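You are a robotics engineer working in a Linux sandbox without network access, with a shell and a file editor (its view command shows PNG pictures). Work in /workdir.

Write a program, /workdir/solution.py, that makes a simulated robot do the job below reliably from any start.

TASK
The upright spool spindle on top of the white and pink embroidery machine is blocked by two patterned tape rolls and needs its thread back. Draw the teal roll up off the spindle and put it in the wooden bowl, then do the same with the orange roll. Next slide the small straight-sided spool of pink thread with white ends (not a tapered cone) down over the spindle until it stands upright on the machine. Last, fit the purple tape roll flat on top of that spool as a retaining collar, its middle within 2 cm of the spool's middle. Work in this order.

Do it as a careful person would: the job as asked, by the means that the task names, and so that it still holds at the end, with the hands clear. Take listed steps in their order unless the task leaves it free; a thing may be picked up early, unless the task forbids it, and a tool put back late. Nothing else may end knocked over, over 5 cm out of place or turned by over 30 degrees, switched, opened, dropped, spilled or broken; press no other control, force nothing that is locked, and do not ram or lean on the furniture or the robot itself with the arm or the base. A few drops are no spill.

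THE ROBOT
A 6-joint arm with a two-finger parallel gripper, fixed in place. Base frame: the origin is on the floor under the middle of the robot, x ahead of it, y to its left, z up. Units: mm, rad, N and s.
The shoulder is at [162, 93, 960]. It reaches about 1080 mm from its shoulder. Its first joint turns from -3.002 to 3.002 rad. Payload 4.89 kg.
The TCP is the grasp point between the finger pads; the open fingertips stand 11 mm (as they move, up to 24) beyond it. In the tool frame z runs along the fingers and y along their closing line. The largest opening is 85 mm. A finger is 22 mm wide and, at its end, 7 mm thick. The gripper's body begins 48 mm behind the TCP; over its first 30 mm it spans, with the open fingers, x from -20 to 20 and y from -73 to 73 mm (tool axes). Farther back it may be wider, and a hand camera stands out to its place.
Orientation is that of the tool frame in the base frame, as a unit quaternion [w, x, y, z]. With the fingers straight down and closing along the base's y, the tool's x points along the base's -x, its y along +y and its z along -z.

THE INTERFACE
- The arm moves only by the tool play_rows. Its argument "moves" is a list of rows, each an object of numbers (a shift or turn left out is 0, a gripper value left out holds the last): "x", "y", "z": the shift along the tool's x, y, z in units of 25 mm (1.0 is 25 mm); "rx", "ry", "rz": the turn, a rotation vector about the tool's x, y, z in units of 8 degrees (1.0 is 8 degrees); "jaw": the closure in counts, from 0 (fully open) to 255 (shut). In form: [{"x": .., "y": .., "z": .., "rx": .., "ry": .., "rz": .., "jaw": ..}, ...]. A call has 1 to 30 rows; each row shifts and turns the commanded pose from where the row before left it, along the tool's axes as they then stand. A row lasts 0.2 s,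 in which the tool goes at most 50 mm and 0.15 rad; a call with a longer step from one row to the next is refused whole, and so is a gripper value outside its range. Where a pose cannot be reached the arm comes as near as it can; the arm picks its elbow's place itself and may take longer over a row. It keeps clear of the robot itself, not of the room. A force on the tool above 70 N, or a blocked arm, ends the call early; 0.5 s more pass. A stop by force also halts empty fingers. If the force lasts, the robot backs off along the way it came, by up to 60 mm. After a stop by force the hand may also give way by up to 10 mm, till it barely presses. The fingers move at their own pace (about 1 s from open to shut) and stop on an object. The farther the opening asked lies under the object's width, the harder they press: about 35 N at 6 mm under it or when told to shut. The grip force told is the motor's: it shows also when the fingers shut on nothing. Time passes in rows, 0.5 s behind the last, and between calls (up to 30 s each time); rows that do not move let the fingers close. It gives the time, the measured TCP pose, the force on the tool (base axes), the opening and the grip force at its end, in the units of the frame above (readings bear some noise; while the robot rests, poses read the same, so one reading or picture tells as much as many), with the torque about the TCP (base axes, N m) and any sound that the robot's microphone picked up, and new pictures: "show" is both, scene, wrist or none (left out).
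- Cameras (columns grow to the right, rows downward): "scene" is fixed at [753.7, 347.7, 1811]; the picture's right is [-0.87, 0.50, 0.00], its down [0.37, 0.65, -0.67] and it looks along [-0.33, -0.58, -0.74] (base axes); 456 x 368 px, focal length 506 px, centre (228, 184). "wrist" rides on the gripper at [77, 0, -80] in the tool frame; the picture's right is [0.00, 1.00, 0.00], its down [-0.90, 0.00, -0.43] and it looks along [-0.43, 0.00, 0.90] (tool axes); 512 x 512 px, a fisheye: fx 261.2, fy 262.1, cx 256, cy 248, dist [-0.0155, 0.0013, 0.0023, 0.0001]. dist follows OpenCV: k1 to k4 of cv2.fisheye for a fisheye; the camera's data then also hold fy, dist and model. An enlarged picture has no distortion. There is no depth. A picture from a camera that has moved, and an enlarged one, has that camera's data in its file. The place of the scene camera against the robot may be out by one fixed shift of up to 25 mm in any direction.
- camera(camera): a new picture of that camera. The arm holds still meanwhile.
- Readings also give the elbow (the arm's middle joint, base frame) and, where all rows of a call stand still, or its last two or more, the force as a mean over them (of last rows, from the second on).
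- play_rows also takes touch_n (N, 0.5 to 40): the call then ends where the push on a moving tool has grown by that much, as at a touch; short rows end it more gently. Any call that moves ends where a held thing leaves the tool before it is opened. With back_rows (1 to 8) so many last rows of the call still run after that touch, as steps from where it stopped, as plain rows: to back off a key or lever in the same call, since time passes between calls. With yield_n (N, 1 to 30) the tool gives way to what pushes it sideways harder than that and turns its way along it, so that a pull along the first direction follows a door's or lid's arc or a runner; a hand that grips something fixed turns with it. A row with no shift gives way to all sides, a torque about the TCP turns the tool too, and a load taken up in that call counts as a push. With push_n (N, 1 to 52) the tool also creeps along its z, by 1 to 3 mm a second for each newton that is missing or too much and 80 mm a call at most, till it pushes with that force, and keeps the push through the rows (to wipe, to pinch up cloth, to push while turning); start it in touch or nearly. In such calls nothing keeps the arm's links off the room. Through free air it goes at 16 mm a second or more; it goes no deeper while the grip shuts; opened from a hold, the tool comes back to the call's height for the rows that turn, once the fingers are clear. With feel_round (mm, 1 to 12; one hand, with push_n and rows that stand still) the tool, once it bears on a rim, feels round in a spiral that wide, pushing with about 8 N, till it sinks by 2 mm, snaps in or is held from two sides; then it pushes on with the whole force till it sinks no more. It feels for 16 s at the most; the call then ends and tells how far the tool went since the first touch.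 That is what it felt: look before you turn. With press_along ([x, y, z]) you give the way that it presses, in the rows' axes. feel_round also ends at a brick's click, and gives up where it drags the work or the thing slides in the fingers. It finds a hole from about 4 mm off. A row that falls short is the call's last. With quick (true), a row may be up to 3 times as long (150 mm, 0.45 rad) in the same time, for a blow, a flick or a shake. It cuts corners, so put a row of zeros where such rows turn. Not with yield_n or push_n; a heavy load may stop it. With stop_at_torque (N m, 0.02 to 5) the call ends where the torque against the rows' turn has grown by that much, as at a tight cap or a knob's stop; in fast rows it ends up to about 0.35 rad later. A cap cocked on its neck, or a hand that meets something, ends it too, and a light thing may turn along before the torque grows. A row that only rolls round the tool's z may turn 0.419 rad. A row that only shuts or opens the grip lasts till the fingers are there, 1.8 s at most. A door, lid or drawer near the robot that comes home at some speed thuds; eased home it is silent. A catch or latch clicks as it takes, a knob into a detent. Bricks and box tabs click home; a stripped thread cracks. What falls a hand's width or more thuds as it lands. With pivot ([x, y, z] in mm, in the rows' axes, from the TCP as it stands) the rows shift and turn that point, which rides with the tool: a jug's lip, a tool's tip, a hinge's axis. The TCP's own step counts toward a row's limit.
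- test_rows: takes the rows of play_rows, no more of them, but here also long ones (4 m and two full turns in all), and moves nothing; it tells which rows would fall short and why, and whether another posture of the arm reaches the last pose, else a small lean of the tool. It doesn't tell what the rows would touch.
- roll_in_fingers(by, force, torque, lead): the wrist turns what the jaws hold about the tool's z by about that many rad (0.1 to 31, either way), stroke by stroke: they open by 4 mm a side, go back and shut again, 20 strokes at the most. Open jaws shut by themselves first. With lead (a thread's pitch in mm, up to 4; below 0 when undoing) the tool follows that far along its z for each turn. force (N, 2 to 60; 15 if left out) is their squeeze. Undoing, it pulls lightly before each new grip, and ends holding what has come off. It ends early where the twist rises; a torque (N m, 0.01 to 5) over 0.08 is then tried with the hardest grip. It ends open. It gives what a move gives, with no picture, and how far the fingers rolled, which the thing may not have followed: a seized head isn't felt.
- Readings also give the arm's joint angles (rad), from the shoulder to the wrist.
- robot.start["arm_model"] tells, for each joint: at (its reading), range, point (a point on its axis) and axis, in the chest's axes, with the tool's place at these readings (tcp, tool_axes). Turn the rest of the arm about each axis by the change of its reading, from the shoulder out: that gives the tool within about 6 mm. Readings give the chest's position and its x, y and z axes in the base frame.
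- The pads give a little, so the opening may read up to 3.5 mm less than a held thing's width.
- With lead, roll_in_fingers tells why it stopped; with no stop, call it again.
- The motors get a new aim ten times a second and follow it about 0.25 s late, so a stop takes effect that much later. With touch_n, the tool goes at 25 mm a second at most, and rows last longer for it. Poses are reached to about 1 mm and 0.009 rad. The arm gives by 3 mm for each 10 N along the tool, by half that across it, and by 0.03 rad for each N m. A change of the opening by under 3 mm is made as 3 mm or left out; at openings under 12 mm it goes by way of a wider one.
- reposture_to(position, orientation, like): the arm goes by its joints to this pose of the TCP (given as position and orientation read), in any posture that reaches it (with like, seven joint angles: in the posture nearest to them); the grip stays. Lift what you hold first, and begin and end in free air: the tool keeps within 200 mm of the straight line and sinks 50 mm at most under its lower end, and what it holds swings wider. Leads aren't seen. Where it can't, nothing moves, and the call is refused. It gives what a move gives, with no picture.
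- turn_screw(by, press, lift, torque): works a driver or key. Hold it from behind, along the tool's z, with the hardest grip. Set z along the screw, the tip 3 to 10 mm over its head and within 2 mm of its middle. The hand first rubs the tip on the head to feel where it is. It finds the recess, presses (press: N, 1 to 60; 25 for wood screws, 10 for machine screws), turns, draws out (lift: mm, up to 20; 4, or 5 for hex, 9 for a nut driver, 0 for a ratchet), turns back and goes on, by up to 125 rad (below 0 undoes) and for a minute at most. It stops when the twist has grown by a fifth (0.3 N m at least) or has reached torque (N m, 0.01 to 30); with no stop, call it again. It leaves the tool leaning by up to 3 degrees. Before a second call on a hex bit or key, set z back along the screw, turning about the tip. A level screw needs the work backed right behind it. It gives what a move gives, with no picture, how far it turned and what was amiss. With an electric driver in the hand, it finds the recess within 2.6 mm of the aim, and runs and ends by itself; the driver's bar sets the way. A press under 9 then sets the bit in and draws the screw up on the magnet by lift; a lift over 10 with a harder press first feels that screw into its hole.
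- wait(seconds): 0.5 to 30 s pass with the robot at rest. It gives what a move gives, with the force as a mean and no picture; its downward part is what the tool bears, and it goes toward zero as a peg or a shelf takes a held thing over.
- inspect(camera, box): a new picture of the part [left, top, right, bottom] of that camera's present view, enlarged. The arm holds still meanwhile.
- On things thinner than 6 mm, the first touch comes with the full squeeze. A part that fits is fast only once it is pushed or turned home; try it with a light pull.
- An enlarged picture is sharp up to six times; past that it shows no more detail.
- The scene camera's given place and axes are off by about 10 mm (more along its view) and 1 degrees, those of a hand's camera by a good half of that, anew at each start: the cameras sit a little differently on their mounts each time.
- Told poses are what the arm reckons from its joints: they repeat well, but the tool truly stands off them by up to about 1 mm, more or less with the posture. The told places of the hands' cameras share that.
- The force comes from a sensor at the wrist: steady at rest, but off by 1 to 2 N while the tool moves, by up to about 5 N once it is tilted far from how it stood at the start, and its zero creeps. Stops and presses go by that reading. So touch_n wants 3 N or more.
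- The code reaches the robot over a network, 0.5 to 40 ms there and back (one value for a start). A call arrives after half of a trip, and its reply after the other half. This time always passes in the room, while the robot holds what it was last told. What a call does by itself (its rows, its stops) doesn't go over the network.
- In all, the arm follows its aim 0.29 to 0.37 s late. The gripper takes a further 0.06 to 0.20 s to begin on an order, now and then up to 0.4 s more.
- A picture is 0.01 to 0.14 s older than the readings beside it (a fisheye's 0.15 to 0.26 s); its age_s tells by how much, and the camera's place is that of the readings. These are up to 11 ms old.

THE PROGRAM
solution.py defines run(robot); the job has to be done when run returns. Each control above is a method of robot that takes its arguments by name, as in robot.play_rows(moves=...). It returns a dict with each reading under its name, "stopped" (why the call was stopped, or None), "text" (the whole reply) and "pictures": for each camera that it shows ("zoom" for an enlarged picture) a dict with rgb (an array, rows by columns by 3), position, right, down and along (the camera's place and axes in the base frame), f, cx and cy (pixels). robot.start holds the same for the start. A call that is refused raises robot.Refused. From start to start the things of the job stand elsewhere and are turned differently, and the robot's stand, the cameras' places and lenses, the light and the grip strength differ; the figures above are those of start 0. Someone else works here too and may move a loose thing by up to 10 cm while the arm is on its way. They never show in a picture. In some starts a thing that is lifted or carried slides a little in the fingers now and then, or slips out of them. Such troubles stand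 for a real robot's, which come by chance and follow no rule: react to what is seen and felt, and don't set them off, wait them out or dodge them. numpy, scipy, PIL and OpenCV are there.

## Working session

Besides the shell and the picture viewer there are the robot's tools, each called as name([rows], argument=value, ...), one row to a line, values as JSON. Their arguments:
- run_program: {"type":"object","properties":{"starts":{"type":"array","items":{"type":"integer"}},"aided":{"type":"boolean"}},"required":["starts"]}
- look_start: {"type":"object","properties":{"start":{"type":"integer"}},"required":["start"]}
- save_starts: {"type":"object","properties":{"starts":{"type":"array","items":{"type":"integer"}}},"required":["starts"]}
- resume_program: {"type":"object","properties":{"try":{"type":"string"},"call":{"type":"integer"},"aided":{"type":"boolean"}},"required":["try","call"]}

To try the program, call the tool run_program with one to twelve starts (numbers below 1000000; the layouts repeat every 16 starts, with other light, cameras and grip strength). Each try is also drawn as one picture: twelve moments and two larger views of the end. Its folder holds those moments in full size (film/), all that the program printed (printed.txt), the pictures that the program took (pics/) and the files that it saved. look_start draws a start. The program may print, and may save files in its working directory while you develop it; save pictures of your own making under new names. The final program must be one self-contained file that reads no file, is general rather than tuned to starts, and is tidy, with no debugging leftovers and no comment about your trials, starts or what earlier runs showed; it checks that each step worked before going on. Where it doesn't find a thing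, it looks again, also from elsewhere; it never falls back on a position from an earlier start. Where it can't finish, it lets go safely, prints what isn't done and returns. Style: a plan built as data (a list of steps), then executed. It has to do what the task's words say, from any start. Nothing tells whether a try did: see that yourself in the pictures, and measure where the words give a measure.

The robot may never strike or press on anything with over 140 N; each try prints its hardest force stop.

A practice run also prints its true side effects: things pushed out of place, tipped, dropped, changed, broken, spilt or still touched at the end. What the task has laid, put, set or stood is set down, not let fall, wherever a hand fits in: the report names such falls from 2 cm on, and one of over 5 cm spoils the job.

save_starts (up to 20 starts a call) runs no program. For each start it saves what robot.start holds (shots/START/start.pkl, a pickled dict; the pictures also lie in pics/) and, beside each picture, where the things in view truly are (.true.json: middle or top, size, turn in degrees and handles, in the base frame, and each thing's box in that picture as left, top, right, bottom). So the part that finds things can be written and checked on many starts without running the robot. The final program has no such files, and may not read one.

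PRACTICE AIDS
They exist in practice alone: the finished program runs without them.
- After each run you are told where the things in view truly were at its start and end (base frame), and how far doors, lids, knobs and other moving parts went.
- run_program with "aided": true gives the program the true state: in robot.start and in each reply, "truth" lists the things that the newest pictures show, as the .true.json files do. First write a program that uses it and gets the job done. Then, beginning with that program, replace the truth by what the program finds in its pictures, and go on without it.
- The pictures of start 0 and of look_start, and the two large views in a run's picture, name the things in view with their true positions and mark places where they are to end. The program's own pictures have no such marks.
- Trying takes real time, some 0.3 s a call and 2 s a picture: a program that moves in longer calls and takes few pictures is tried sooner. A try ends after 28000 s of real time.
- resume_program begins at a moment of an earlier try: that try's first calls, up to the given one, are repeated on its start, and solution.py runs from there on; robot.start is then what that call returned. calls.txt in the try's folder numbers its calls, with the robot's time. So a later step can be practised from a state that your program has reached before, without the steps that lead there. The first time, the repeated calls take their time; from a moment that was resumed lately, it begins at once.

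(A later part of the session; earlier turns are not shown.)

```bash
            raise Trouble(f"the fingers did not close on the {thing.name}")
        self.held = thing
        self.take_grip(fit)
        self.grip.middle[1] = 0
        del self.room.seen[thing]
        if level_distance(fit.middle, self.room.foot) < 25:
            self.way_out = shifted(grasp, HOVER * UP)
        self.come_out()
        self.look_at_held()

    def pick_upright(self, thing):
        """Picks the thing, and takes it anew from the bench until it sits straight in the fingers."""
        for _ in range(4):
            self.pick(thing)
            if abs(slant_of(self.grip.axis)) < 15:
                return
            self.put_on_bench()
        raise Trouble(f"cannot get an upright hold of the {thing.name}")

    # ----- setting down

    def resting_poses(self, floors, axes):
        """Poses with these axes in which the held thing touches down over these points, and its tilts."""
        tilts = tilt_of(axes @ self.grip.axis)
        heights = self.held.radius * np.sin(np.radians(tilts)) + self.held.height / 2 * np.cos(np.radians(tilts))
        return Pose(floors + heights[:, None] * UP - axes @ self.grip.middle, axes), tilts

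    def choose_bowl_pose(self):
        """A pose with the held roll on the bowl's floor, or on the roll that lies there, leaning only as needed."""
        floor = self.room.bench + BOWL_FLOOR + (TEAL.height if self.held is ORANGE else 0)
        yaw, lean, side, gap = grid(span(90, 15), span(36, 4), [0, -8, 8], [0, 5, 10]).T
        floors = np.append(self.room.seen[BOWL].middle[:2], floor) + gap[:, None] * UP
        poses, tilts = self.resting_poses(floors, hand_axes(yaw, lean, side))
        costs = 0.05 * np.abs(yaw) + 0.6 * tilts + 0.3 * np.abs(side) + 4 * gap
        return self.room.cheapest(poses, costs, (2 * self.held.radius + 7,))

    def choose_bench_pose(self):
        """A pose with the held thing on a free part of the bench: upright if it can be, else on its side."""
        spots = self.room.foot + grid(np.arange(-200, 121, 20), np.arange(-440, -159, 20), [-MACHINE_HEIGHT])
        over = Pose(spots + 15 * UP, np.broadcast_to(hand_axes(), (len(spots), 3, 3)))
        free = np.minimum(self.room.gaps(over, hand_spheres(65))[:, :2].min(1), 60)
        if BOWL in self.room.seen:
            free[level_distance(spots, self.room.seen[BOWL].middle) < 100] = 0
        leans = slant_of(self.grip.axis) + np.array([0, -90, 90])
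        spot, yaw, lean, gap = grid(np.argsort(-free)[:20], span(150, 30), leans[np.abs(leans) < 66], [0, 4, 8]).T
        poses, tilts = self.resting_poses(spots[spot.astype(int)] + gap[:, None] * UP, hand_axes(yaw, lean))
        costs = 0.05 * np.abs(yaw) + 2 * tilts + gap * (15 if self.held is SPOOL else 4) - free[spot.astype(int)]
        costs += 0.02 * way_length(self.arm.pose, poses)
        return self.room.cheapest(poses, costs, (2 * self.held.radius + 14,))

    def touch_down(self, goal):
        """Lowers the held thing from where it hovers until it rests at the goal."""
        self.way_out = self.arm.pose
        if self.creep(shifted(goal, -3 * UP), force=3.0) > 16:
            self.room.barred.append(goal)
            raise Trouble(f"the {self.held.name} met something on its way down")

    def release(self, spread):
        """Opens the fingers by that much more than the thing's width and draws them back."""
        thing = self.held
        self.room.seen[thing], self.held = self.held_fit(), None
        self.arm.open_to(2 * thing.radius + spread)
        self.arm.rest()
        self.way_out = backed_off(self.arm.pose, HOVER)
        self.come_out()

    def put_on_bench(self):
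        self.travel(backed_off(self.choose_bench_pose(), HOVER))
        self.look_at_held()
        self.glance(self.eye.picture(), but=None)
        goal = self.choose_bench_pose()
        self.travel(backed_off(goal, HOVER))
        self.touch_down(goal)
        self.release(spread=14)

    def upright_over(self, place):
        """The pose in which the held thing stands upright with the middle of its underside at the place."""
        axes = hand_axes(0, slant_of(self.grip.axis))
        return Pose(place + UP * self.held.height / 2 - axes @ self.grip.middle, axes)

    def miss(self, place):
        """How far the middle of the held thing's underside is from the place."""
        fit = self.held_fit()
        return fit.middle - fit.axis * self.held.height / 2 - place

    def line_up(self, place):
        """Brings the held thing upright over the place, until a fresh look agrees."""
        for _ in range(4):
            self.arm.settle(self.upright_over(place))
            self.look_at_held()
            if length(self.miss(place)[:2]) < 0.9 and tilt_of(self.held_fit().axis) < 1.5:
                break

    def lower_over_spindle(self, seat):
        """Lowers the held thing over the spindle until it rests on the seat, and lets go."""
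        thing = self.held
        entry = np.append(seat[:2], self.room.foot[2] + SPINDLE.height + 6)
        self.travel(self.upright_over(entry + 15 * UP))
        self.look_at_held()
        for _ in range(3):
            self.line_up(entry)
            self.way_out = self.arm.pose
            self.creep(self.upright_over(seat - 4 * UP), force=4.0)
            self.look_at_held()
            if thing is SPOOL and self.miss(seat)[2] > 2.5:
                self.arm.feel_down(force=8.0)
                self.look_at_held()
            miss = self.miss(seat)
            if abs(miss[2]) < 2.5 and length(miss[:2]) < 2.5 and tilt_of(self.held_fit().axis) < 4:
                return self.release(spread=14)
            print(f"  the {thing.name} is off its seat by {np.round(miss, 1)}")
            self.way_out = shifted(self.arm.pose, -self.miss(entry)[2] * UP)
            self.come_out()
            self.look_at_held()
        self.put_on_bench()
        raise Trouble(f"the {thing.name} does not go down onto its seat")

    def check_on_spindle(self, thing, over):
        """Checks that the thing sits level round the spindle, that high over its foot."""
        expected = self.room.on_spindle(thing, over)
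        fit = self.eye.examine(thing, expected)
        if fit is None:
            del self.room.seen[thing]
            raise Trouble(f"cannot see the {thing.name} on the spindle")
        self.room.seen[thing] = fit
        off, high = level_distance(fit.middle, expected.middle), fit.middle[2] - expected.middle[2]
        if off > 6 or abs(high) > 4 or tilt_of(fit.axis) > 5:
            raise Trouble(f"the {thing.name} does not sit properly")
        print(f"  it sits {off:.1f} mm off the spindle's axis, tilted by {tilt_of(fit.axis):.1f} degrees")

    # ----- steps

    def find_machine(self):
        """Finds the teal roll, and with it the spindle that it is on."""
        self.arm.open_to(85.3)
        for pose in poses_from(np.zeros(3), MACHINE_LOOKS):
            self.arm.go(Pose(pose.place, hand_axes()))
            self.arm.go(pose)
            view = self.eye.picture()
            self.eye.gains = self.eye.gains * view.white_gains()
            for ray in [ray for pixel, _ in view.blobs(TEAL.cues[0])[:8] if (ray := view.ray(pixel))[2] < -0.25]:
                close = self.eye.zoom(view.eye + 400 * ray, 55)
                rays = ray + grid(span(0.05, 0.005), span(0.05, 0.005)) @ round_about(ray[None], 4)[0, :2]
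                middles = view.eye + (np.geomspace(200, 800, 40)[:, None, None] * rays).reshape(-1, 3)
                fit = fit_thing(close, TEAL, middles, UP, 2.5, tilts=())
                if recognised(close, TEAL, fit, 0.75):
                    self.room = Room(fit.middle - UP * (ORANGE.height + TEAL.height / 2))
                    return
        raise Trouble("cannot find the teal roll")

    def sight_teal(self, middle, search):
        """A view of the teal roll and the place where it shows the roll, in a list; empty if it does not."""
        view = self.eye.zoom(middle, 30 + search)
        fit = fit_thing(view, TEAL, around_sight(view, middle, search, search, search / 12), UP, search / 12, tilts=())
        return [(view, fit.middle)] if recognised(view, TEAL, fit, 0.6) else []

    def feel_teal(self, middle):
        """The height of the teal roll's middle, from a light touch on its top."""
        self.arm.open_to(34)
        over = Pose(middle + UP * (TEAL.height / 2 + fingertip_reach(self.arm.opening)), hand_axes())
        self.move(shifted(over, 24 * UP), step=15.0)
        touched = self.arm.creep(shifted(over, -24 * UP), force=3.0)
        height = middle[2] + self.arm.pose.place[2] - over.place[2]
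        self.move(shifted(self.arm.pose, 15 * UP))
        self.arm.open_to(70)
        if not touched:
            raise Trouble("did not feel the teal roll")
        return height

    def calibrate_camera(self):
        """Finds how the camera sits on its mount, from views of the teal roll and its felt height."""
        middle = self.room.on_spindle(TEAL, ORANGE.height).middle
        self.arm.open_to(85.3)
        self.move(Pose(middle + [-80, 0, 130], hand_axes(0, -10)))
        for view, middle in self.sight_teal(middle, 36):
            self.eye.gains = self.eye.gains * view.white_gains()
            break
        else:
            self.find_machine()
            raise Trouble("lost sight of the teal roll")
        sightings = []
        for pose in poses_from(middle, CALIBRATION_LOOKS):
            self.move(pose)
            sightings += self.sight_teal(middle, 24)
        if len(sightings) < 4:
            raise Trouble("too few clear views of the teal roll")
        self.eye.mounting, middle, _ = calibrate(sightings)
        middle[2] = self.feel_teal(middle)
        self.move(Pose(middle + 12 * UP, hand_axes()), step=15.0)
        sightings += self.sight_teal(middle, 18)
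        self.move(Pose(middle + 82 * UP, hand_axes()))
        self.eye.mounting, middle, misfit = calibrate(sightings, middle[2])
        if misfit > 2:
            raise Trouble("the views of the teal roll disagree")
        self.room.foot = middle - UP * (ORANGE.height + TEAL.height / 2)
        self.room.seen.update({TEAL: Fit(middle), ORANGE: self.room.on_spindle(ORANGE)})

    def survey_bench(self):
        self.find(WINDER, BOWL, SPOOL, PURPLE)

    def put_in_bowl(self, roll):
        seen = self.room.seen
        self.pick(roll)
        self.touch_down(self.visit(BOWL, self.choose_bowl_pose))
        seen[BOWL] = self.spot_bowl(self.eye.picture()) or seen[BOWL]
        self.check_hold()
        if level_distance(self.held_fit().middle, seen[BOWL].middle) > 20:
            raise Trouble("the bowl has been moved")
        self.release(spread=7)
        view = self.eye.picture()
        seen[BOWL] = self.spot_bowl(view) or seen[BOWL]
        del seen[roll]
        if area_in_bowl(view, roll, seen[BOWL]) < 60:
            raise Trouble(f"cannot see the {roll.name} in the bowl")

    def measure_spindle(self):
        """Finds the axis of the bare spindle from three sides."""
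        middle, views = self.room.on_spindle(SPINDLE).middle, []
        for yaw in (-70, 70, 0):
            self.travel(Pose(middle + 58 * UP, hand_axes(yaw)))
            views.append(self.eye.zoom(middle, 32))
        fit = fit_spindle(views, middle)
        if fit.quality < 0.35:
            raise Trouble("cannot see the bare spindle")
        self.room.foot = fit.middle - UP * SPINDLE.height / 2

    def mount_spool(self):
        self.pick_upright(SPOOL)
        self.lower_over_spindle(self.room.foot)
        self.check_on_spindle(SPOOL, over=0.0)

    def fit_collar(self):
        self.pick_upright(PURPLE)
        self.lower_over_spindle(np.append(self.room.seen[SPOOL].middle[:2], self.room.foot[2] + SPOOL.height))
        self.check_on_spindle(PURPLE, over=SPOOL.height)

    def withdraw(self):
        """Sets down what is still held and takes the hand away from everything."""
        if self.held is not None:
            self.put_on_bench()
        if self.room is not None:
            self.travel(Pose(self.room.foot + [-200, -120, 130], hand_axes()))


# ----------------------------------------------------------------------- plan

Step = namedtuple("Step", "title action arguments", defaults=[()])

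PLAN = [
    Step("find the machine", Job.find_machine),
    Step("calibrate the hand's camera", Job.calibrate_camera),
    Step("find the things on the bench", Job.survey_bench),
    Step("put the teal roll in the bowl", Job.put_in_bowl, (TEAL,)),
    Step("put the orange roll in the bowl", Job.put_in_bowl, (ORANGE,)),
    Step("measure the bare spindle", Job.measure_spindle),
    Step("slide the pink spool onto the spindle", Job.mount_spool),
    Step("fit the purple roll on top of the spool", Job.fit_collar),
]
LAST_STEP = Step("let go and take the hand away", Job.withdraw)
ATTEMPTS = 6


def carry_out(job, step):
    """Tries a step until its own checks pass; tells whether they did."""
    print(step.title)
    if job.room is not None:
        job.room.barred.clear()
    for _ in range(ATTEMPTS):
        try:
            step.action(job, *step.arguments)
            return True
        except (Trouble, job.arm.robot.Refused) as trouble:
            print(f"  {trouble}")
    return False


def run(robot):
    job, left = Job(robot), list(PLAN)
    try:
        while left and carry_out(job, left[0]):
            left.pop(0)
    finally:
        if not carry_out(job, LAST_STEP):
            left.append(LAST_STEP)
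        print("NOT DONE: " + "; ".join(step.title for step in left) if left else "all done")
EOF
python3 - <<'EOF'
f='/workdir/src/c_room.py'; s=open(f).read()
s=s.replace('class Room:','''def toward(start, goal, distance):
    """The pose that far from the start on the straight way to the goal."""
    places, axes = between(start, goal, max(1, round(way_length(start, goal) / distance)))
    return Pose(places[1], axes[1])


class Room:''')
open(f,'w').write(s)
EOF
cat > src/z_dev.py <<'EOF'


# ---- DEV ONLY
import time as _t
np.set_printoptions(precision=1, suppress=True, linewidth=200)
exec("""DEVOPT""")
_log = open("dev.txt", "w")
_print = print
def dlog(*a):
    _print(*a, file=_log, flush=True)
def print(*a):
    dlog(*a)
    if a[0].startswith(('  ', 'NOT', 'all')) and 'it sits' not in a[0]: _print(*a)
class _Spy:
    def __init__(s, r): s.r = r; s.start = r.start; s.Refused = r.Refused; s.n = 0; s.old = {}
    def __getattr__(s, name):
        def call(**kw):
            o = getattr(s.r, name)(**kw); s.n += 1
            known = 'time position orientation wrist_force wrist_torque opening grasp_force joint elbow joints chest mean'.split()
            extra = [l[:170] for l in o['text'].split('\n') if l.strip() and l.replace(':', ' ').split()[0] not in known and 'times;' not in l]
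            if name == 'play_rows' or (extra and name != 'camera'): dlog('      #%d' % s.n, name, len(kw.get('moves', [])), o.get('position'), o.get('opening'), o.get('wrist_force'), *extra)
            if o.get('truth') and o.get('pictures'):
                T = [(t['name'][-5:], t['centre'], t.get('tilt')) for t in o['truth'] if t['name'] in ('washi tape', 'embroidery thread spool', 'bead bowl')]
                new = [t for t in T if str(t) not in s.old]
                s.old.update({str(t): 1 for t in T})
                if new: dlog('      truth', *new)
            return o
        return call
_S = {}
def _wrap(cls, name, fmt):
    f = getattr(cls, name)
    def g(s, *a, **k):
        t = _t.process_time(); r = f(s, *a, **k); dlog('    ', name, '#%d' % _S['spy'].n, *fmt(s, a, r), '(%.1fs)' % (_t.process_time() - t)); return r
    setattr(cls, name, g)
def _f(r): return None if r is None else (r.middle, round(float(tilt_of(r.axis)), 1), round(float(r.quality), 2))
_wrap(Eye, 'examine', lambda s, a, r: (a[0].name, a[1].middle, _f(r)))
_wrap(Eye, 'identify', lambda s, a, r: (a[0].name, a[1], _f(r)))
_wrap(Job, 'spot_bowl', lambda s, a, r: (_f(r),))
_wrap(Job, 'spot_winder', lambda s, a, r: (_f(r),))
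_wrap(Job, 'look_at_held', lambda s, a, r: (s.grip.middle, round(float(slant_of(s.grip.axis)), 1), round(float(s.grip.quality), 2), s.held_fit().middle))
_wrap(Room, 'cheapest', lambda s, a, r: (r.place, Rotation.from_matrix(r.axes @ hand_axes().T).as_euler('ZYX', degrees=True), s.gaps(r, hand_spheres(max(a[2])), *a[3:])[0]))
def _log_fn(name, fmt):
    f = globals()[name]
    def g(*a):
        r = f(*a); dlog('    ', name, *fmt(a, r)); return r
    globals()[name] = g
_log_fn('area_in_bowl', lambda a, r: (a[1].name, r))
_log_fn('fit_spindle', lambda a, r: (_f(r),))
_log_fn('calibrate', lambda a, r: (r[0][:3], r[1], round(r[2], 2)))
_cc = Job.calibrate_camera
def _cc2(s):
    _cc(s); dlog('MOUNT', *['%.5f' % v for v in list(s.eye.mounting) + list(s.eye.gains)])
PLAN[1] = Step(PLAN[1].title, _cc2)
_travel = Job.travel
def _travel2(s, goal):
    if s.held is not None and s.held.name.split()[0] in DROP and way_length(s.arm.pose, goal) > 200 and goal.place[2] - s.arm.pose.place[2] != 0 and abs(goal.place[2] - s.arm.pose.place[2]) > 100:
        DROP.remove(s.held.name.split()[0]); s.come_out()
        way = [s.arm.pose] + s.room.route(s.arm.pose, goal, s.spheres())
        left = _S['rng'].uniform(*DROP_AT) * sum(way_length(a, b) for a, b in zip(way, way[1:]))
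        for a, b in zip(way, way[1:]):
            if way_length(a, b) < left: left -= way_length(a, b); s.move(b); continue
            P = between(a, b, 100); k = int(100 * left / way_length(a, b)); s.move(Pose(P.place[k], P.axes[k])); break
        dlog('DEV DROP', s.held.name, s.held_fit().middle)
        w = s.arm.opening; d = s.arm.pose.axes.T @ unit(goal.place - s.arm.pose.place) * 0.8
        row = dict(x=float(d[0]), y=float(d[1]), z=float(d[2]), ry=float(_S['rng'].uniform(-0.9, 0.9)), jaw=float(round(255 * (1 - (w + 12) / 85.3))))
        s.arm.reading = s.arm.robot.play_rows(moves=[row] * 2); s.arm.rest(); s.arm.open_to(0); s.check_hold()
    _travel(s, goal)
Job.travel = _travel2
_lu = Job.line_up
def _lu2(s, place):
    if s.held is SPOOL and OFFSET: place = place + np.append(OFFSET.pop() * unit(_S['rng'].normal(size=2)), 0); _S['off'] = place
    _lu(s, place)
Job.line_up = _lu2
_run = run
def run(robot):
    _S['spy'] = _Spy(robot); _S['rng'] = np.random.default_rng(int(abs(sum(robot.start['position'])) * 10) + SEED)
    _run(_S['spy'])
EOF
cat > build.sh <<'EOF'
#!/bin/sh
cd /workdir
cat src/[a-e]_*.py > vis.py
if [ "$1" = dev ]; then
python3 - "$2" <<'PY'
import sys
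open('solution.py','w').write(open('vis.py').read()+open('src/z_dev.py').read().replace('DEVOPT','DROP=[];DROP_AT=(0.1,0.9);OFFSET=[];SEED=0;'+sys.argv[1]))
PY
else cp vis.py solution.py; fi
python3 -c "import ast;ast.parse(open('solution.py').read())"
EOF
./build.sh dev; python3 -m pyflakes vis.py 2>&1 | head; python3 --version; awk 'length>120' vis.py
```

```text
python3.13: No module named pyflakes
Python 3.13.15
        axes = np.vstack([Rotation.from_euler("ZY", end, degrees=True).as_matrix() @ hand_axes(yaw, lean) for end in ends])
```

```bash
cd /workdir && wc -l src/*.py && cat src/a_head.py && cat build.sh show.sh
```

```text
  103 src/a_head.py
  315 src/b_vision.py
  232 src/c_room.py
  111 src/d_arm.py
  517 src/e_job.py
   77 src/z_dev.py
 1355 total
"""Clears an embroidery machine's spool spindle, threads it and fits a collar.

Everything is measured with the hand's camera, whose mounting is calibrated
first. Lengths are in mm and, unless said otherwise, in the robot's base frame.
"""
import heapq
from collections import namedtuple

import cv2
import numpy as np
from scipy.optimize import least_squares
from scipy.spatial.transform import Rotation

UP = np.array([0.0, 0.0, 1.0])
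LEVEL = np.eye(3)[:2]

# Hue (degrees), saturation and value, each from and to.
Colour = namedtuple("Colour", "hue saturation value")
PINK = Colour((315, 358), (0.4, 1), (0.2, 1))
RED = Colour((345, 18), (0.5, 1), (0.3, 1))
WHITE = Colour((0, 360), (0, 0.18), (0.55, 1))
PALE = Colour((0, 360), (0, 0.25), (0.2, 1))
WOOD = Colour((15, 60), (0.12, 0.7), (0.25, 1))

# A round thing is picked out by the colours in cues, and measured by its rims,
# by the radius of its flank and by coloured patches. Rims and patches are circles:
# (radius, height over the middle, side). Side 1 shows only where it faces the
# camera, side -1 where it faces away, side 0 all round.
Thing = namedtuple("Thing", "name radius height cues rims flank patches", defaults=[(), (), 0.0, ()])


def tape_roll(name, colour):
    return Thing(name, 25.0, 15.0, (colour,), ((15.8, 7.5, 0), (24.4, 7.5, -1), (24.7, -7.1, 1)), 24.7,
                 (((20.0, 7.5, 0), colour), ((24.6, 0, 1), colour)))


TEAL = tape_roll("teal roll", Colour((160, 205), (0.3, 1), (0.15, 1)))
ORANGE = tape_roll("orange roll", Colour((10, 30), (0.68, 1), (0.25, 1)))
PURPLE = tape_roll("purple roll", Colour((235, 305), (0.25, 1), (0.12, 1)))
SPOOL = Thing("pink spool", 16.5, 46.0, (PINK, WHITE),
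              ((4.9, 23, 0), (16.1, 23, -1), (16.1, 21.1, 1), (15.7, -21.1, 1), (16.1, -23, 1)), 15.7,
              (((10.5, 23, 0), PALE), ((15.7, 12, 1), PINK), ((15.7, -6, 1), PINK)))
SPINDLE = Thing("spindle", 3.0, 55.0, flank=3.0)
# The place of these two is the middle of the bowl's rim and of the winder's disc.
BOWL = Thing("wooden bowl", 63.2, 49.0)
WINDER = Thing("yarn winder", 55.0, 57.0, (RED,), ((55.0, 0, 0),), 0.0, (((44.0, 0, 0), RED),))

MACHINE_HEIGHT = 275.0
BOWL_FLOOR = 5.0


class Trouble(Exception):
    """A step did not work out; it may be tried again."""


def length(vectors):
    return np.linalg.norm(vectors, axis=-1)


def unit(vectors):
    return vectors / (length(vectors)[..., None] + 1e-12)


def level_distance(a, b):
    return length((a - b)[..., :2])


def turn(rotation_vector):
    return Rotation.from_rotvec(rotation_vector).as_matrix()


def tilt_of(axis):
    """The angle in degrees by which an axis, taken either way round, is off upright."""
    return np.degrees(np.arccos(np.minimum(np.abs(axis[..., 2]), 1)))


def grid(*ranges):
    """All combinations of the given values, one in each row."""
    return np.stack(np.meshgrid(*ranges, indexing="ij"), -1).reshape(-1, len(ranges)).astype(float)


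def span(half, step):
    count = int(round(half / step))
    return np.arange(-count, count + 1) * float(step)


def circle(count):
    """Points evenly spaced round the unit circle."""
    angles = np.linspace(0, 2 * np.pi, count, endpoint=False)
    return np.stack([np.cos(angles), np.sin(angles)], 1)


def round_about(axes, count):
    """For each axis, directions evenly spaced round it."""
    first = unit(np.cross(axes, [0.6, 0.5, 0.62]))[:, None]
    return circle(count)[:, :1] * first + circle(count)[:, 1:] * np.cross(axes[:, None], first)


def hemisphere(count):
    """Directions evenly spread over the upper half of a sphere."""
    heights, angles = np.linspace(0, 1, count), np.arange(count) * np.pi * (3 - np.sqrt(5))
    radii = np.sqrt(1 - heights ** 2)
    return np.stack([radii * np.cos(angles), radii * np.sin(angles), heights], 1)
#!/bin/sh
cd /workdir
cat src/[a-e]_*.py > vis.py
if [ "$1" = dev ]; then
python3 - "$2" <<'PY'
import sys
open('solution.py','w').write(open('vis.py').read()+open('src/z_dev.py').read().replace('DEVOPT','DROP=[];DROP_AT=(0.1,0.9);OFFSET=[];SEED=0;'+sys.argv[1]))
PY
else cp vis.py solution.py; fi
python3 -c "import ast;ast.parse(open('solution.py').read())"
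#!/bin/sh
cut -c1-${2:-200} /workdir/runs/$1/dev.txt | grep -v "^      #[0-9]* play_rows [0-9]* \[.*\] [0-9.]* \[[^]]*\]$" | grep -v "camera 0 None" | sed 's/array(//g; s/\])/]/g; s/  */ /g; s/the force on the tool changed by as much as was asked.*/TOUCH/; s/ ([0-9.]*s)$//' | tr -d "'"
```

```bash
cd /workdir && cat src/b_vision.py
```

```text
# --------------------------------------------------------------------- vision

Fit = namedtuple("Fit", "middle axis quality", defaults=[UP, 1.0])


class Camera:
    """The hand's camera in one pose, with the error of its mounting taken out."""

    def __init__(self, picture, mounting):
        self.focal = np.array([picture["f"], picture.get("fy", picture["f"])], float)
        self.middle = np.array([picture["cx"], picture["cy"]], float)
        self.fisheye = picture["dist"] if picture.get("model") == "fisheye" else None
        self.told_eye = np.array(picture["position"], float)
        self.told_axes = np.stack([picture["right"], picture["down"], picture["along"]], 1)
        self.eye, self.axes = self.mounted(mounting)

    def mounted(self, mounting):
        """The camera's place and axes, given its shift and turn on the mount."""
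        return self.told_eye + self.told_axes @ mounting[:3], self.told_axes @ turn(mounting[3:])

    def stretch(self, angle):
        return 1 + sum(k * angle ** (2 * i + 2) for i, k in enumerate(self.fisheye))

    def project(self, points):
        local = (points - self.eye) @ self.axes
        if self.fisheye is None:
            flat = local[..., :2] / np.maximum(local[..., 2:], 1e-3)
        else:
            angle = np.arctan2(length(local[..., :2])[..., None], local[..., 2:])
            flat = unit(local[..., :2]) * angle * self.stretch(angle)
        return self.middle + self.focal * flat

    def ray(self, pixel):
        flat = (np.asarray(pixel) - self.middle) / self.focal
        if self.fisheye is None:
            return self.axes @ unit(np.append(flat, 1.0))
        angle = length(flat)
        for _ in range(5):
            angle = length(flat) / self.stretch(angle)
        return self.axes @ np.append(unit(flat) * np.sin(angle), np.cos(angle))

    def at_height(self, pixel, height):
        ray = self.ray(pixel)
        return self.eye + ray * (height - self.eye[2]) / min(ray[2], -1e-3)

    def pixels_per_mm(self, point):
        return self.focal[0] / length(point - self.eye)


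class View(Camera):
    """A picture with evened-out colours and exposure, and the camera that took it."""

    def __init__(self, picture, mounting, gains):
        super().__init__(picture, mounting)
        balanced = picture["rgb"] * gains
        self.rgb = np.clip(0.9 * balanced / (np.percentile(balanced.max(2), 97) + 1), 0, 1).astype(np.float32)
        self.lab = cv2.cvtColor(self.rgb, cv2.COLOR_RGB2Lab)
        self.hsv = cv2.cvtColor(cv2.GaussianBlur(self.rgb, (0, 0), 0.7), cv2.COLOR_RGB2HSV)

    def white_gains(self):
        """The gains that make the bright, pale parts of the picture neutral."""
        pixels = self.rgb.reshape(-1, 3)
        low, high = pixels.min(1), pixels.max(1)
        pale = pixels[(low > 0.45) & (high < 0.98) & (low > 0.68 * high)]
        white = np.median(pale, 0) if len(pale) > 2000 else np.ones(3)
        return white.mean() / white

    def mask(self, colour):
        hue, saturation, value = cv2.split(self.hsv)
        first, last = colour.hue
        inside = (hue - first) % 360 <= (last - first if last > first else last - first + 360)
        for values, (low, high) in ((saturation, colour.saturation), (value, colour.value)):
            inside &= (low <= values) & (values <= high)
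        return inside.astype(np.uint8)

    def blobs(self, colour, least_area=20):
        """(middle, area) of the patches of a colour in pixels, the largest first."""
        mask = cv2.morphologyEx(self.mask(colour), cv2.MORPH_CLOSE, np.ones((7, 7), np.uint8))
        outlines, _ = cv2.findContours(mask, cv2.RETR_EXTERNAL, cv2.CHAIN_APPROX_SIMPLE)
        moments = [cv2.moments(cv2.convexHull(outline)) for outline in outlines]
        found = [(np.array([m["m10"], m["m01"]]) / m["m00"], m["m00"]) for m in moments if m["m00"] >= least_area]
        return sorted(found, key=lambda blob: -blob[1])

    def edges(self, blur):
        """The colour structure tensor (xx, xy, yy), scaled to the height of a step."""
        smooth = cv2.GaussianBlur(self.lab, (0, 0), blur) * (2.5 * blur)
        dy, dx = np.gradient(smooth, axis=(0, 1))
        tensor = np.stack([(dx * dx).sum(-1), (dx * dy).sum(-1), (dy * dy).sum(-1)], -1)
        tensor[[0, -1]] = tensor[:, [0, -1]] = 0
        return tensor.astype(np.float32)


def sample(image, pixels):
    """The image's values at any array of pixel places; zero outside of it."""
    flat = pixels.reshape(-1, 2).astype(np.float32)
    table = np.pad(flat, ((0, -len(flat) % 512), (0, 0))).reshape(-1, 512, 2)
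    values = cv2.remap(image, table, None, cv2.INTER_LINEAR)
    return values.reshape(-1, *image.shape[2:])[:len(flat)].reshape(pixels.shape[:-1] + image.shape[2:])


def edge_strength(tensor, pixels, normals):
    """How much more the colour changes across the given outline than along it."""
    xx, xy, yy = np.moveaxis(sample(tensor, pixels), -1, 0)
    nx, ny = normals[..., 0], normals[..., 1]
    across = np.maximum(xx * nx * nx + 2 * xy * nx * ny + yy * ny * ny, 0)
    return np.sqrt(across) - np.sqrt(np.maximum(xx + yy - across, 0))


def edge_score(strength):
    return strength / (np.abs(strength) + 6.0)


def normals_of(tangents):
    return unit(tangents)[..., ::-1] * [1, -1]


def circle_outline(view, ring, middles, axes, count):
    """Pixels, normals and visibility of one of a thing's circles, for each of the given poses."""
    radius, height, side = ring
    centres, outward = middles + height * axes, round_about(axes, count)
    points = centres[:, None] + radius * outward
    pixels = view.project(points)
    facing = ((view.eye - points) * outward).sum(-1) > 0
    end_shows = np.broadcast_to((unit(view.eye - centres) * axes).sum(-1, keepdims=True) > 0.1, facing.shape)
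    shown = {1: facing, -1: facing != end_shows, 0: end_shows}[side]
    return pixels, normals_of(np.roll(pixels, -1, 1) - np.roll(pixels, 1, 1)), shown


def flank_outline(view, thing, side, middles, axes, count):
    """The same for the thing's left or right flank; it counts as shown when seen from the side."""
    across = np.cross(axes, view.eye - middles)
    share = np.minimum(thing.flank / (length(across) + 1e-6), 1)[:, None]
    offsets = thing.flank * (share * unit(np.cross(across, axes)) + side * np.sqrt(1 - share ** 2) * unit(across))
    heights = np.linspace(-0.4, 0.4, count)[:, None] * thing.height
    pixels = view.project((middles + offsets)[:, None] + heights * axes[:, None])
    shown = length(across) > 0.87 * length(view.eye - middles)
    normals = np.broadcast_to(normals_of(pixels[:, -1:] - pixels[:, :1]), pixels.shape)
    return pixels, normals, np.broadcast_to(shown[:, None], pixels.shape[:2])


def outline(view, thing, middles, axes, count):
    """Pixels, normals and visibility of all of the thing's edges, with count points on each rim."""
    parts = [circle_outline(view, rim, middles, axes, count) for rim in thing.rims]
    if thing.flank:
        along = max(2, int(count * thing.height / thing.radius / 8))
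        parts += [flank_outline(view, thing, side, middles, axes, along) for side in (-1, 1)]
    return [np.concatenate(part, 1) for part in zip(*parts)]


def toward_camera(view, middles, axes):
    """The axes, reversed where they point away from the camera."""
    return axes * np.where(((view.eye - middles) * axes).sum(-1, keepdims=True) < 0, -1, 1)


def colour_shares(view, thing, middles, axes):
    """For each of the thing's patches and each pose, the share of the patch that has its colour."""
    shares = []
    for ring, colour in thing.patches:
        pixels, _, shown = circle_outline(view, ring, middles, toward_camera(view, middles, axes), 16)
        shares.append((sample(view.mask(colour).astype(np.float32), pixels) * shown).sum(1) / (shown.sum(1) + 0.1))
    return np.array(shares)


def rate_poses(view, thing, middles, axes, step):
    """How well colours and edges suit the thing in each pose; the poses lie a step apart."""
    tensor = view.edges(max(1.0, 0.5 * step * view.pixels_per_mm(middles.mean(0))))
    scores = 0.4 * np.minimum(colour_shares(view, thing, middles, axes), 0.7).mean(0)
    promising = np.argsort(-scores, kind="stable")[:max(6000, (scores > 0.5 * scores.max()).sum())]
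    for part in np.array_split(promising, len(promising) // 3000 + 1):
        facing = toward_camera(view, middles[part], axes[part])
        pixels, normals, shown = outline(view, thing, middles[part], facing, 32)
        scores[part] += (edge_score(edge_strength(tensor, pixels, normals)) * shown).sum(1) / (shown.sum(1) + 0.1)
    return scores


def nearest_edges(tensor, pixels, normals, reach):
    """The offset along each normal to the strongest edge in reach, and its strength."""
    offsets = span(reach, 0.25)
    strength = edge_strength(tensor, pixels[:, None] + offsets[:, None] * normals[:, None], normals[:, None])
    best = (strength * (1 - 0.5 * (offsets / reach) ** 2)).argmax(1)
    inside = (best > 0) & (best < len(offsets) - 1)
    return offsets[best], np.maximum(strength[np.arange(len(best)), best], 0) * inside


def refine_pose(view, thing, guess, step, shifts, tilts):
    """Pulls the outline onto the edges, by shifts along and tilts about the given directions."""
    tensor = view.edges(1.2)
    shifts, tilts = np.reshape(shifts, (-1, 3)), np.reshape(tilts, (-1, 3))
    middle, axis = guess.middle, toward_camera(view, guess.middle, guess.axis)

    def changed(change):
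        return middle + change[:len(shifts)] @ shifts, turn(0.03 * change[len(shifts):] @ tilts) @ axis

    def edges_at(pose):
        return [part[0] for part in outline(view, thing, pose[0][None], pose[1][None], 96)]

    for reach in np.geomspace(max(2.5, step * view.pixels_per_mm(middle)), 2.5, 6):
        pixels, normals, shown = edges_at((middle, axis))
        offsets, strength = nearest_edges(tensor, pixels, normals, reach)
        weight = edge_score(strength) * shown

        def misfit(change):
            moved = ((edges_at(changed(change))[0] - pixels) * normals).sum(-1)
            return np.append(weight * (moved - offsets), 0.05 * change)

        start = np.zeros(len(shifts) + len(tilts))
        middle, axis = changed(least_squares(misfit, start, loss="cauchy", f_scale=reach / 4, max_nfev=12).x)
    pixels, normals, shown = edges_at((middle, axis))
    offsets, strength = nearest_edges(tensor, pixels, normals, 5.0)
    on_edge = shown & (np.abs(offsets) <= 2.0) & (strength > 3.0)
    return Fit(middle, axis if axis @ guess.axis > 0 else -axis, on_edge.sum() / (shown.sum() + 0.1))


def fit_thing(view, thing, middles, axes, step, shifts=np.eye(3), tilts=np.eye(3), tries=3):
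    """The pose that suits the picture best, searched from each of the middles with each of the axes."""
    axes = np.reshape(axes, (-1, 3))
    middles, axes = np.repeat(middles, len(axes), 0), np.tile(axes, (len(middles), 1))
    scores = rate_poses(view, thing, middles, axes, step)
    fits = []
    for _ in range(tries):
        best = scores.argmax()
        fits.append(refine_pose(view, thing, Fit(middles[best], axes[best]), step, shifts, tilts))
        scores[(length(middles - middles[best]) < 2.5 * step) & (np.abs(axes @ axes[best]) > 0.98)] = -1
    return best_of(fits)


def best_of(fits):
    return max(fits, key=lambda fit: fit.quality)


def around_sight(view, point, half, depth, step):
    """Places round a point: across the sight line, and nearer or farther along it."""
    sight = unit(point - view.eye)
    directions = np.vstack([round_about(sight[None], 4)[0, :2], sight])
    return point + grid(span(half, step), span(half, step), span(depth, 6 * step)) @ directions


def recognised(view, thing, fit, least_quality):
    """Whether the fit follows enough edges, and the thing has its colour."""
    return fit.quality > least_quality and colour_shares(view, thing, fit.middle[None], fit.axis[None]).max() > 0.25


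def fit_bowl(view, middle, half):
    """The bowl whose rim, a thin bright ring on wood, lies within half (x, y) of the middle."""
    margin = int(BOWL.radius) + 8
    xs, ys = (span(int(extent) + margin, 1) for extent in half)
    plan = (middle + grid(xs, ys, [0])).reshape(len(xs), len(ys), 3)
    pixels = view.project(plan)
    smooth = cv2.GaussianBlur(view.rgb[..., 1], (0, 0), max(0.5, 0.6 * view.pixels_per_mm(middle)))
    brightness = np.log(sample(smooth, pixels) + 0.02)
    slope_x, slope_y = np.gradient(brightness)
    wood = cv2.erode(sample(cv2.medianBlur(view.mask(WOOD), 3), pixels), np.ones((5, 5), np.uint8))

    def at_rim(image, x, y, offset):
        radius = BOWL.radius + offset
        shift = np.array([[1, 0, margin + radius * y], [0, 1, margin + radius * x]])
        size = (len(ys) - 2 * margin, len(xs) - 2 * margin)
        return cv2.warpAffine(image, shift, size, flags=cv2.INTER_LINEAR | cv2.WARP_INVERSE_MAP)

    votes = []
    for x, y in circle(60).tolist():
        across, along = np.abs(slope_x * x + slope_y * y), 2 * np.abs(slope_y * x - slope_x * y)
        edge = (across - along) / (across + along + 0.015)
        rim = at_rim(brightness, x, y, 0)
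        vote = sum(at_rim(edge, x, y, 1.35 * side) / 2
                   + np.clip((rim - at_rim(brightness, x, y, 3.2 * side)) / 0.06, -1, 1) / 4 for side in (-1, 1))
        votes.append(vote * at_rim(wood, x, y, 0))
    scores = cv2.GaussianBlur(np.mean(votes, 0), (0, 0), 0.7)
    row, column = np.unravel_index(scores.argmax(), scores.shape)
    return Fit(plan[row + margin, column + margin], UP, scores.max())


def area_in_bowl(view, roll, bowl):
    """How much of the bowl's mouth shows the roll's colour, in square mm."""
    offsets = grid(span(60, 1), span(60, 1), [0])
    pixels = view.project(bowl.middle + offsets[length(offsets) < 60])
    return sample(view.mask(roll.cues[0]), pixels).sum()


def fit_spindle(views, near):
    """The upright spindle near that middle whose flanks best follow edges in all views."""
    for half, step in ((12, 0.5), (1, 0.1)):
        middles = near + grid(span(half, step), span(half, step), [0])
        scores = []
        for view in views:
            tensor = view.edges(max(1.2, 0.5 * step * view.pixels_per_mm(near)))
            pixels, normals, _ = outline(view, SPINDLE, middles, np.broadcast_to(UP, middles.shape), 10)
            scores.append(edge_score(edge_strength(tensor, pixels, normals)).mean(1))
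        scores = np.mean(scores, 0)
        near = middles[scores.argmax()]
    return Fit(near, UP, scores.max())


def calibrate(sightings, height=None):
    """The camera's mounting error and a point's place, from (view, seen place) pairs.

    Returns them with the largest misfit. A known height of the point is kept to.
    """
    in_camera = [(place - view.eye) @ view.axes for view, place in sightings]

    def misfit(unknown):
        mounting, point, depth_scale = unknown[:6], unknown[6:9], unknown[9]
        errors = [mounting[:3] / 30, mounting[3:] / 0.06, [depth_scale / 0.03]]
        errors.append([0 if height is None else 5 * (point[2] - height)])
        for (view, _), seen in zip(sightings, in_camera):
            eye, axes = view.mounted(mounting)
            error = (point - eye) @ axes - seen * (1 + depth_scale)
            errors.append(error - 0.7 * unit(seen) * (error @ unit(seen)))
        return np.concatenate(errors)

    start = np.concatenate([np.zeros(6), np.median([place for _, place in sightings], 0), [0]])
    result = least_squares(misfit, start, loss="soft_l1", f_scale=0.5, x_scale="jac")
    return result.x[:6], result.x[6:9], np.abs(result.fun[8:]).max()
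```

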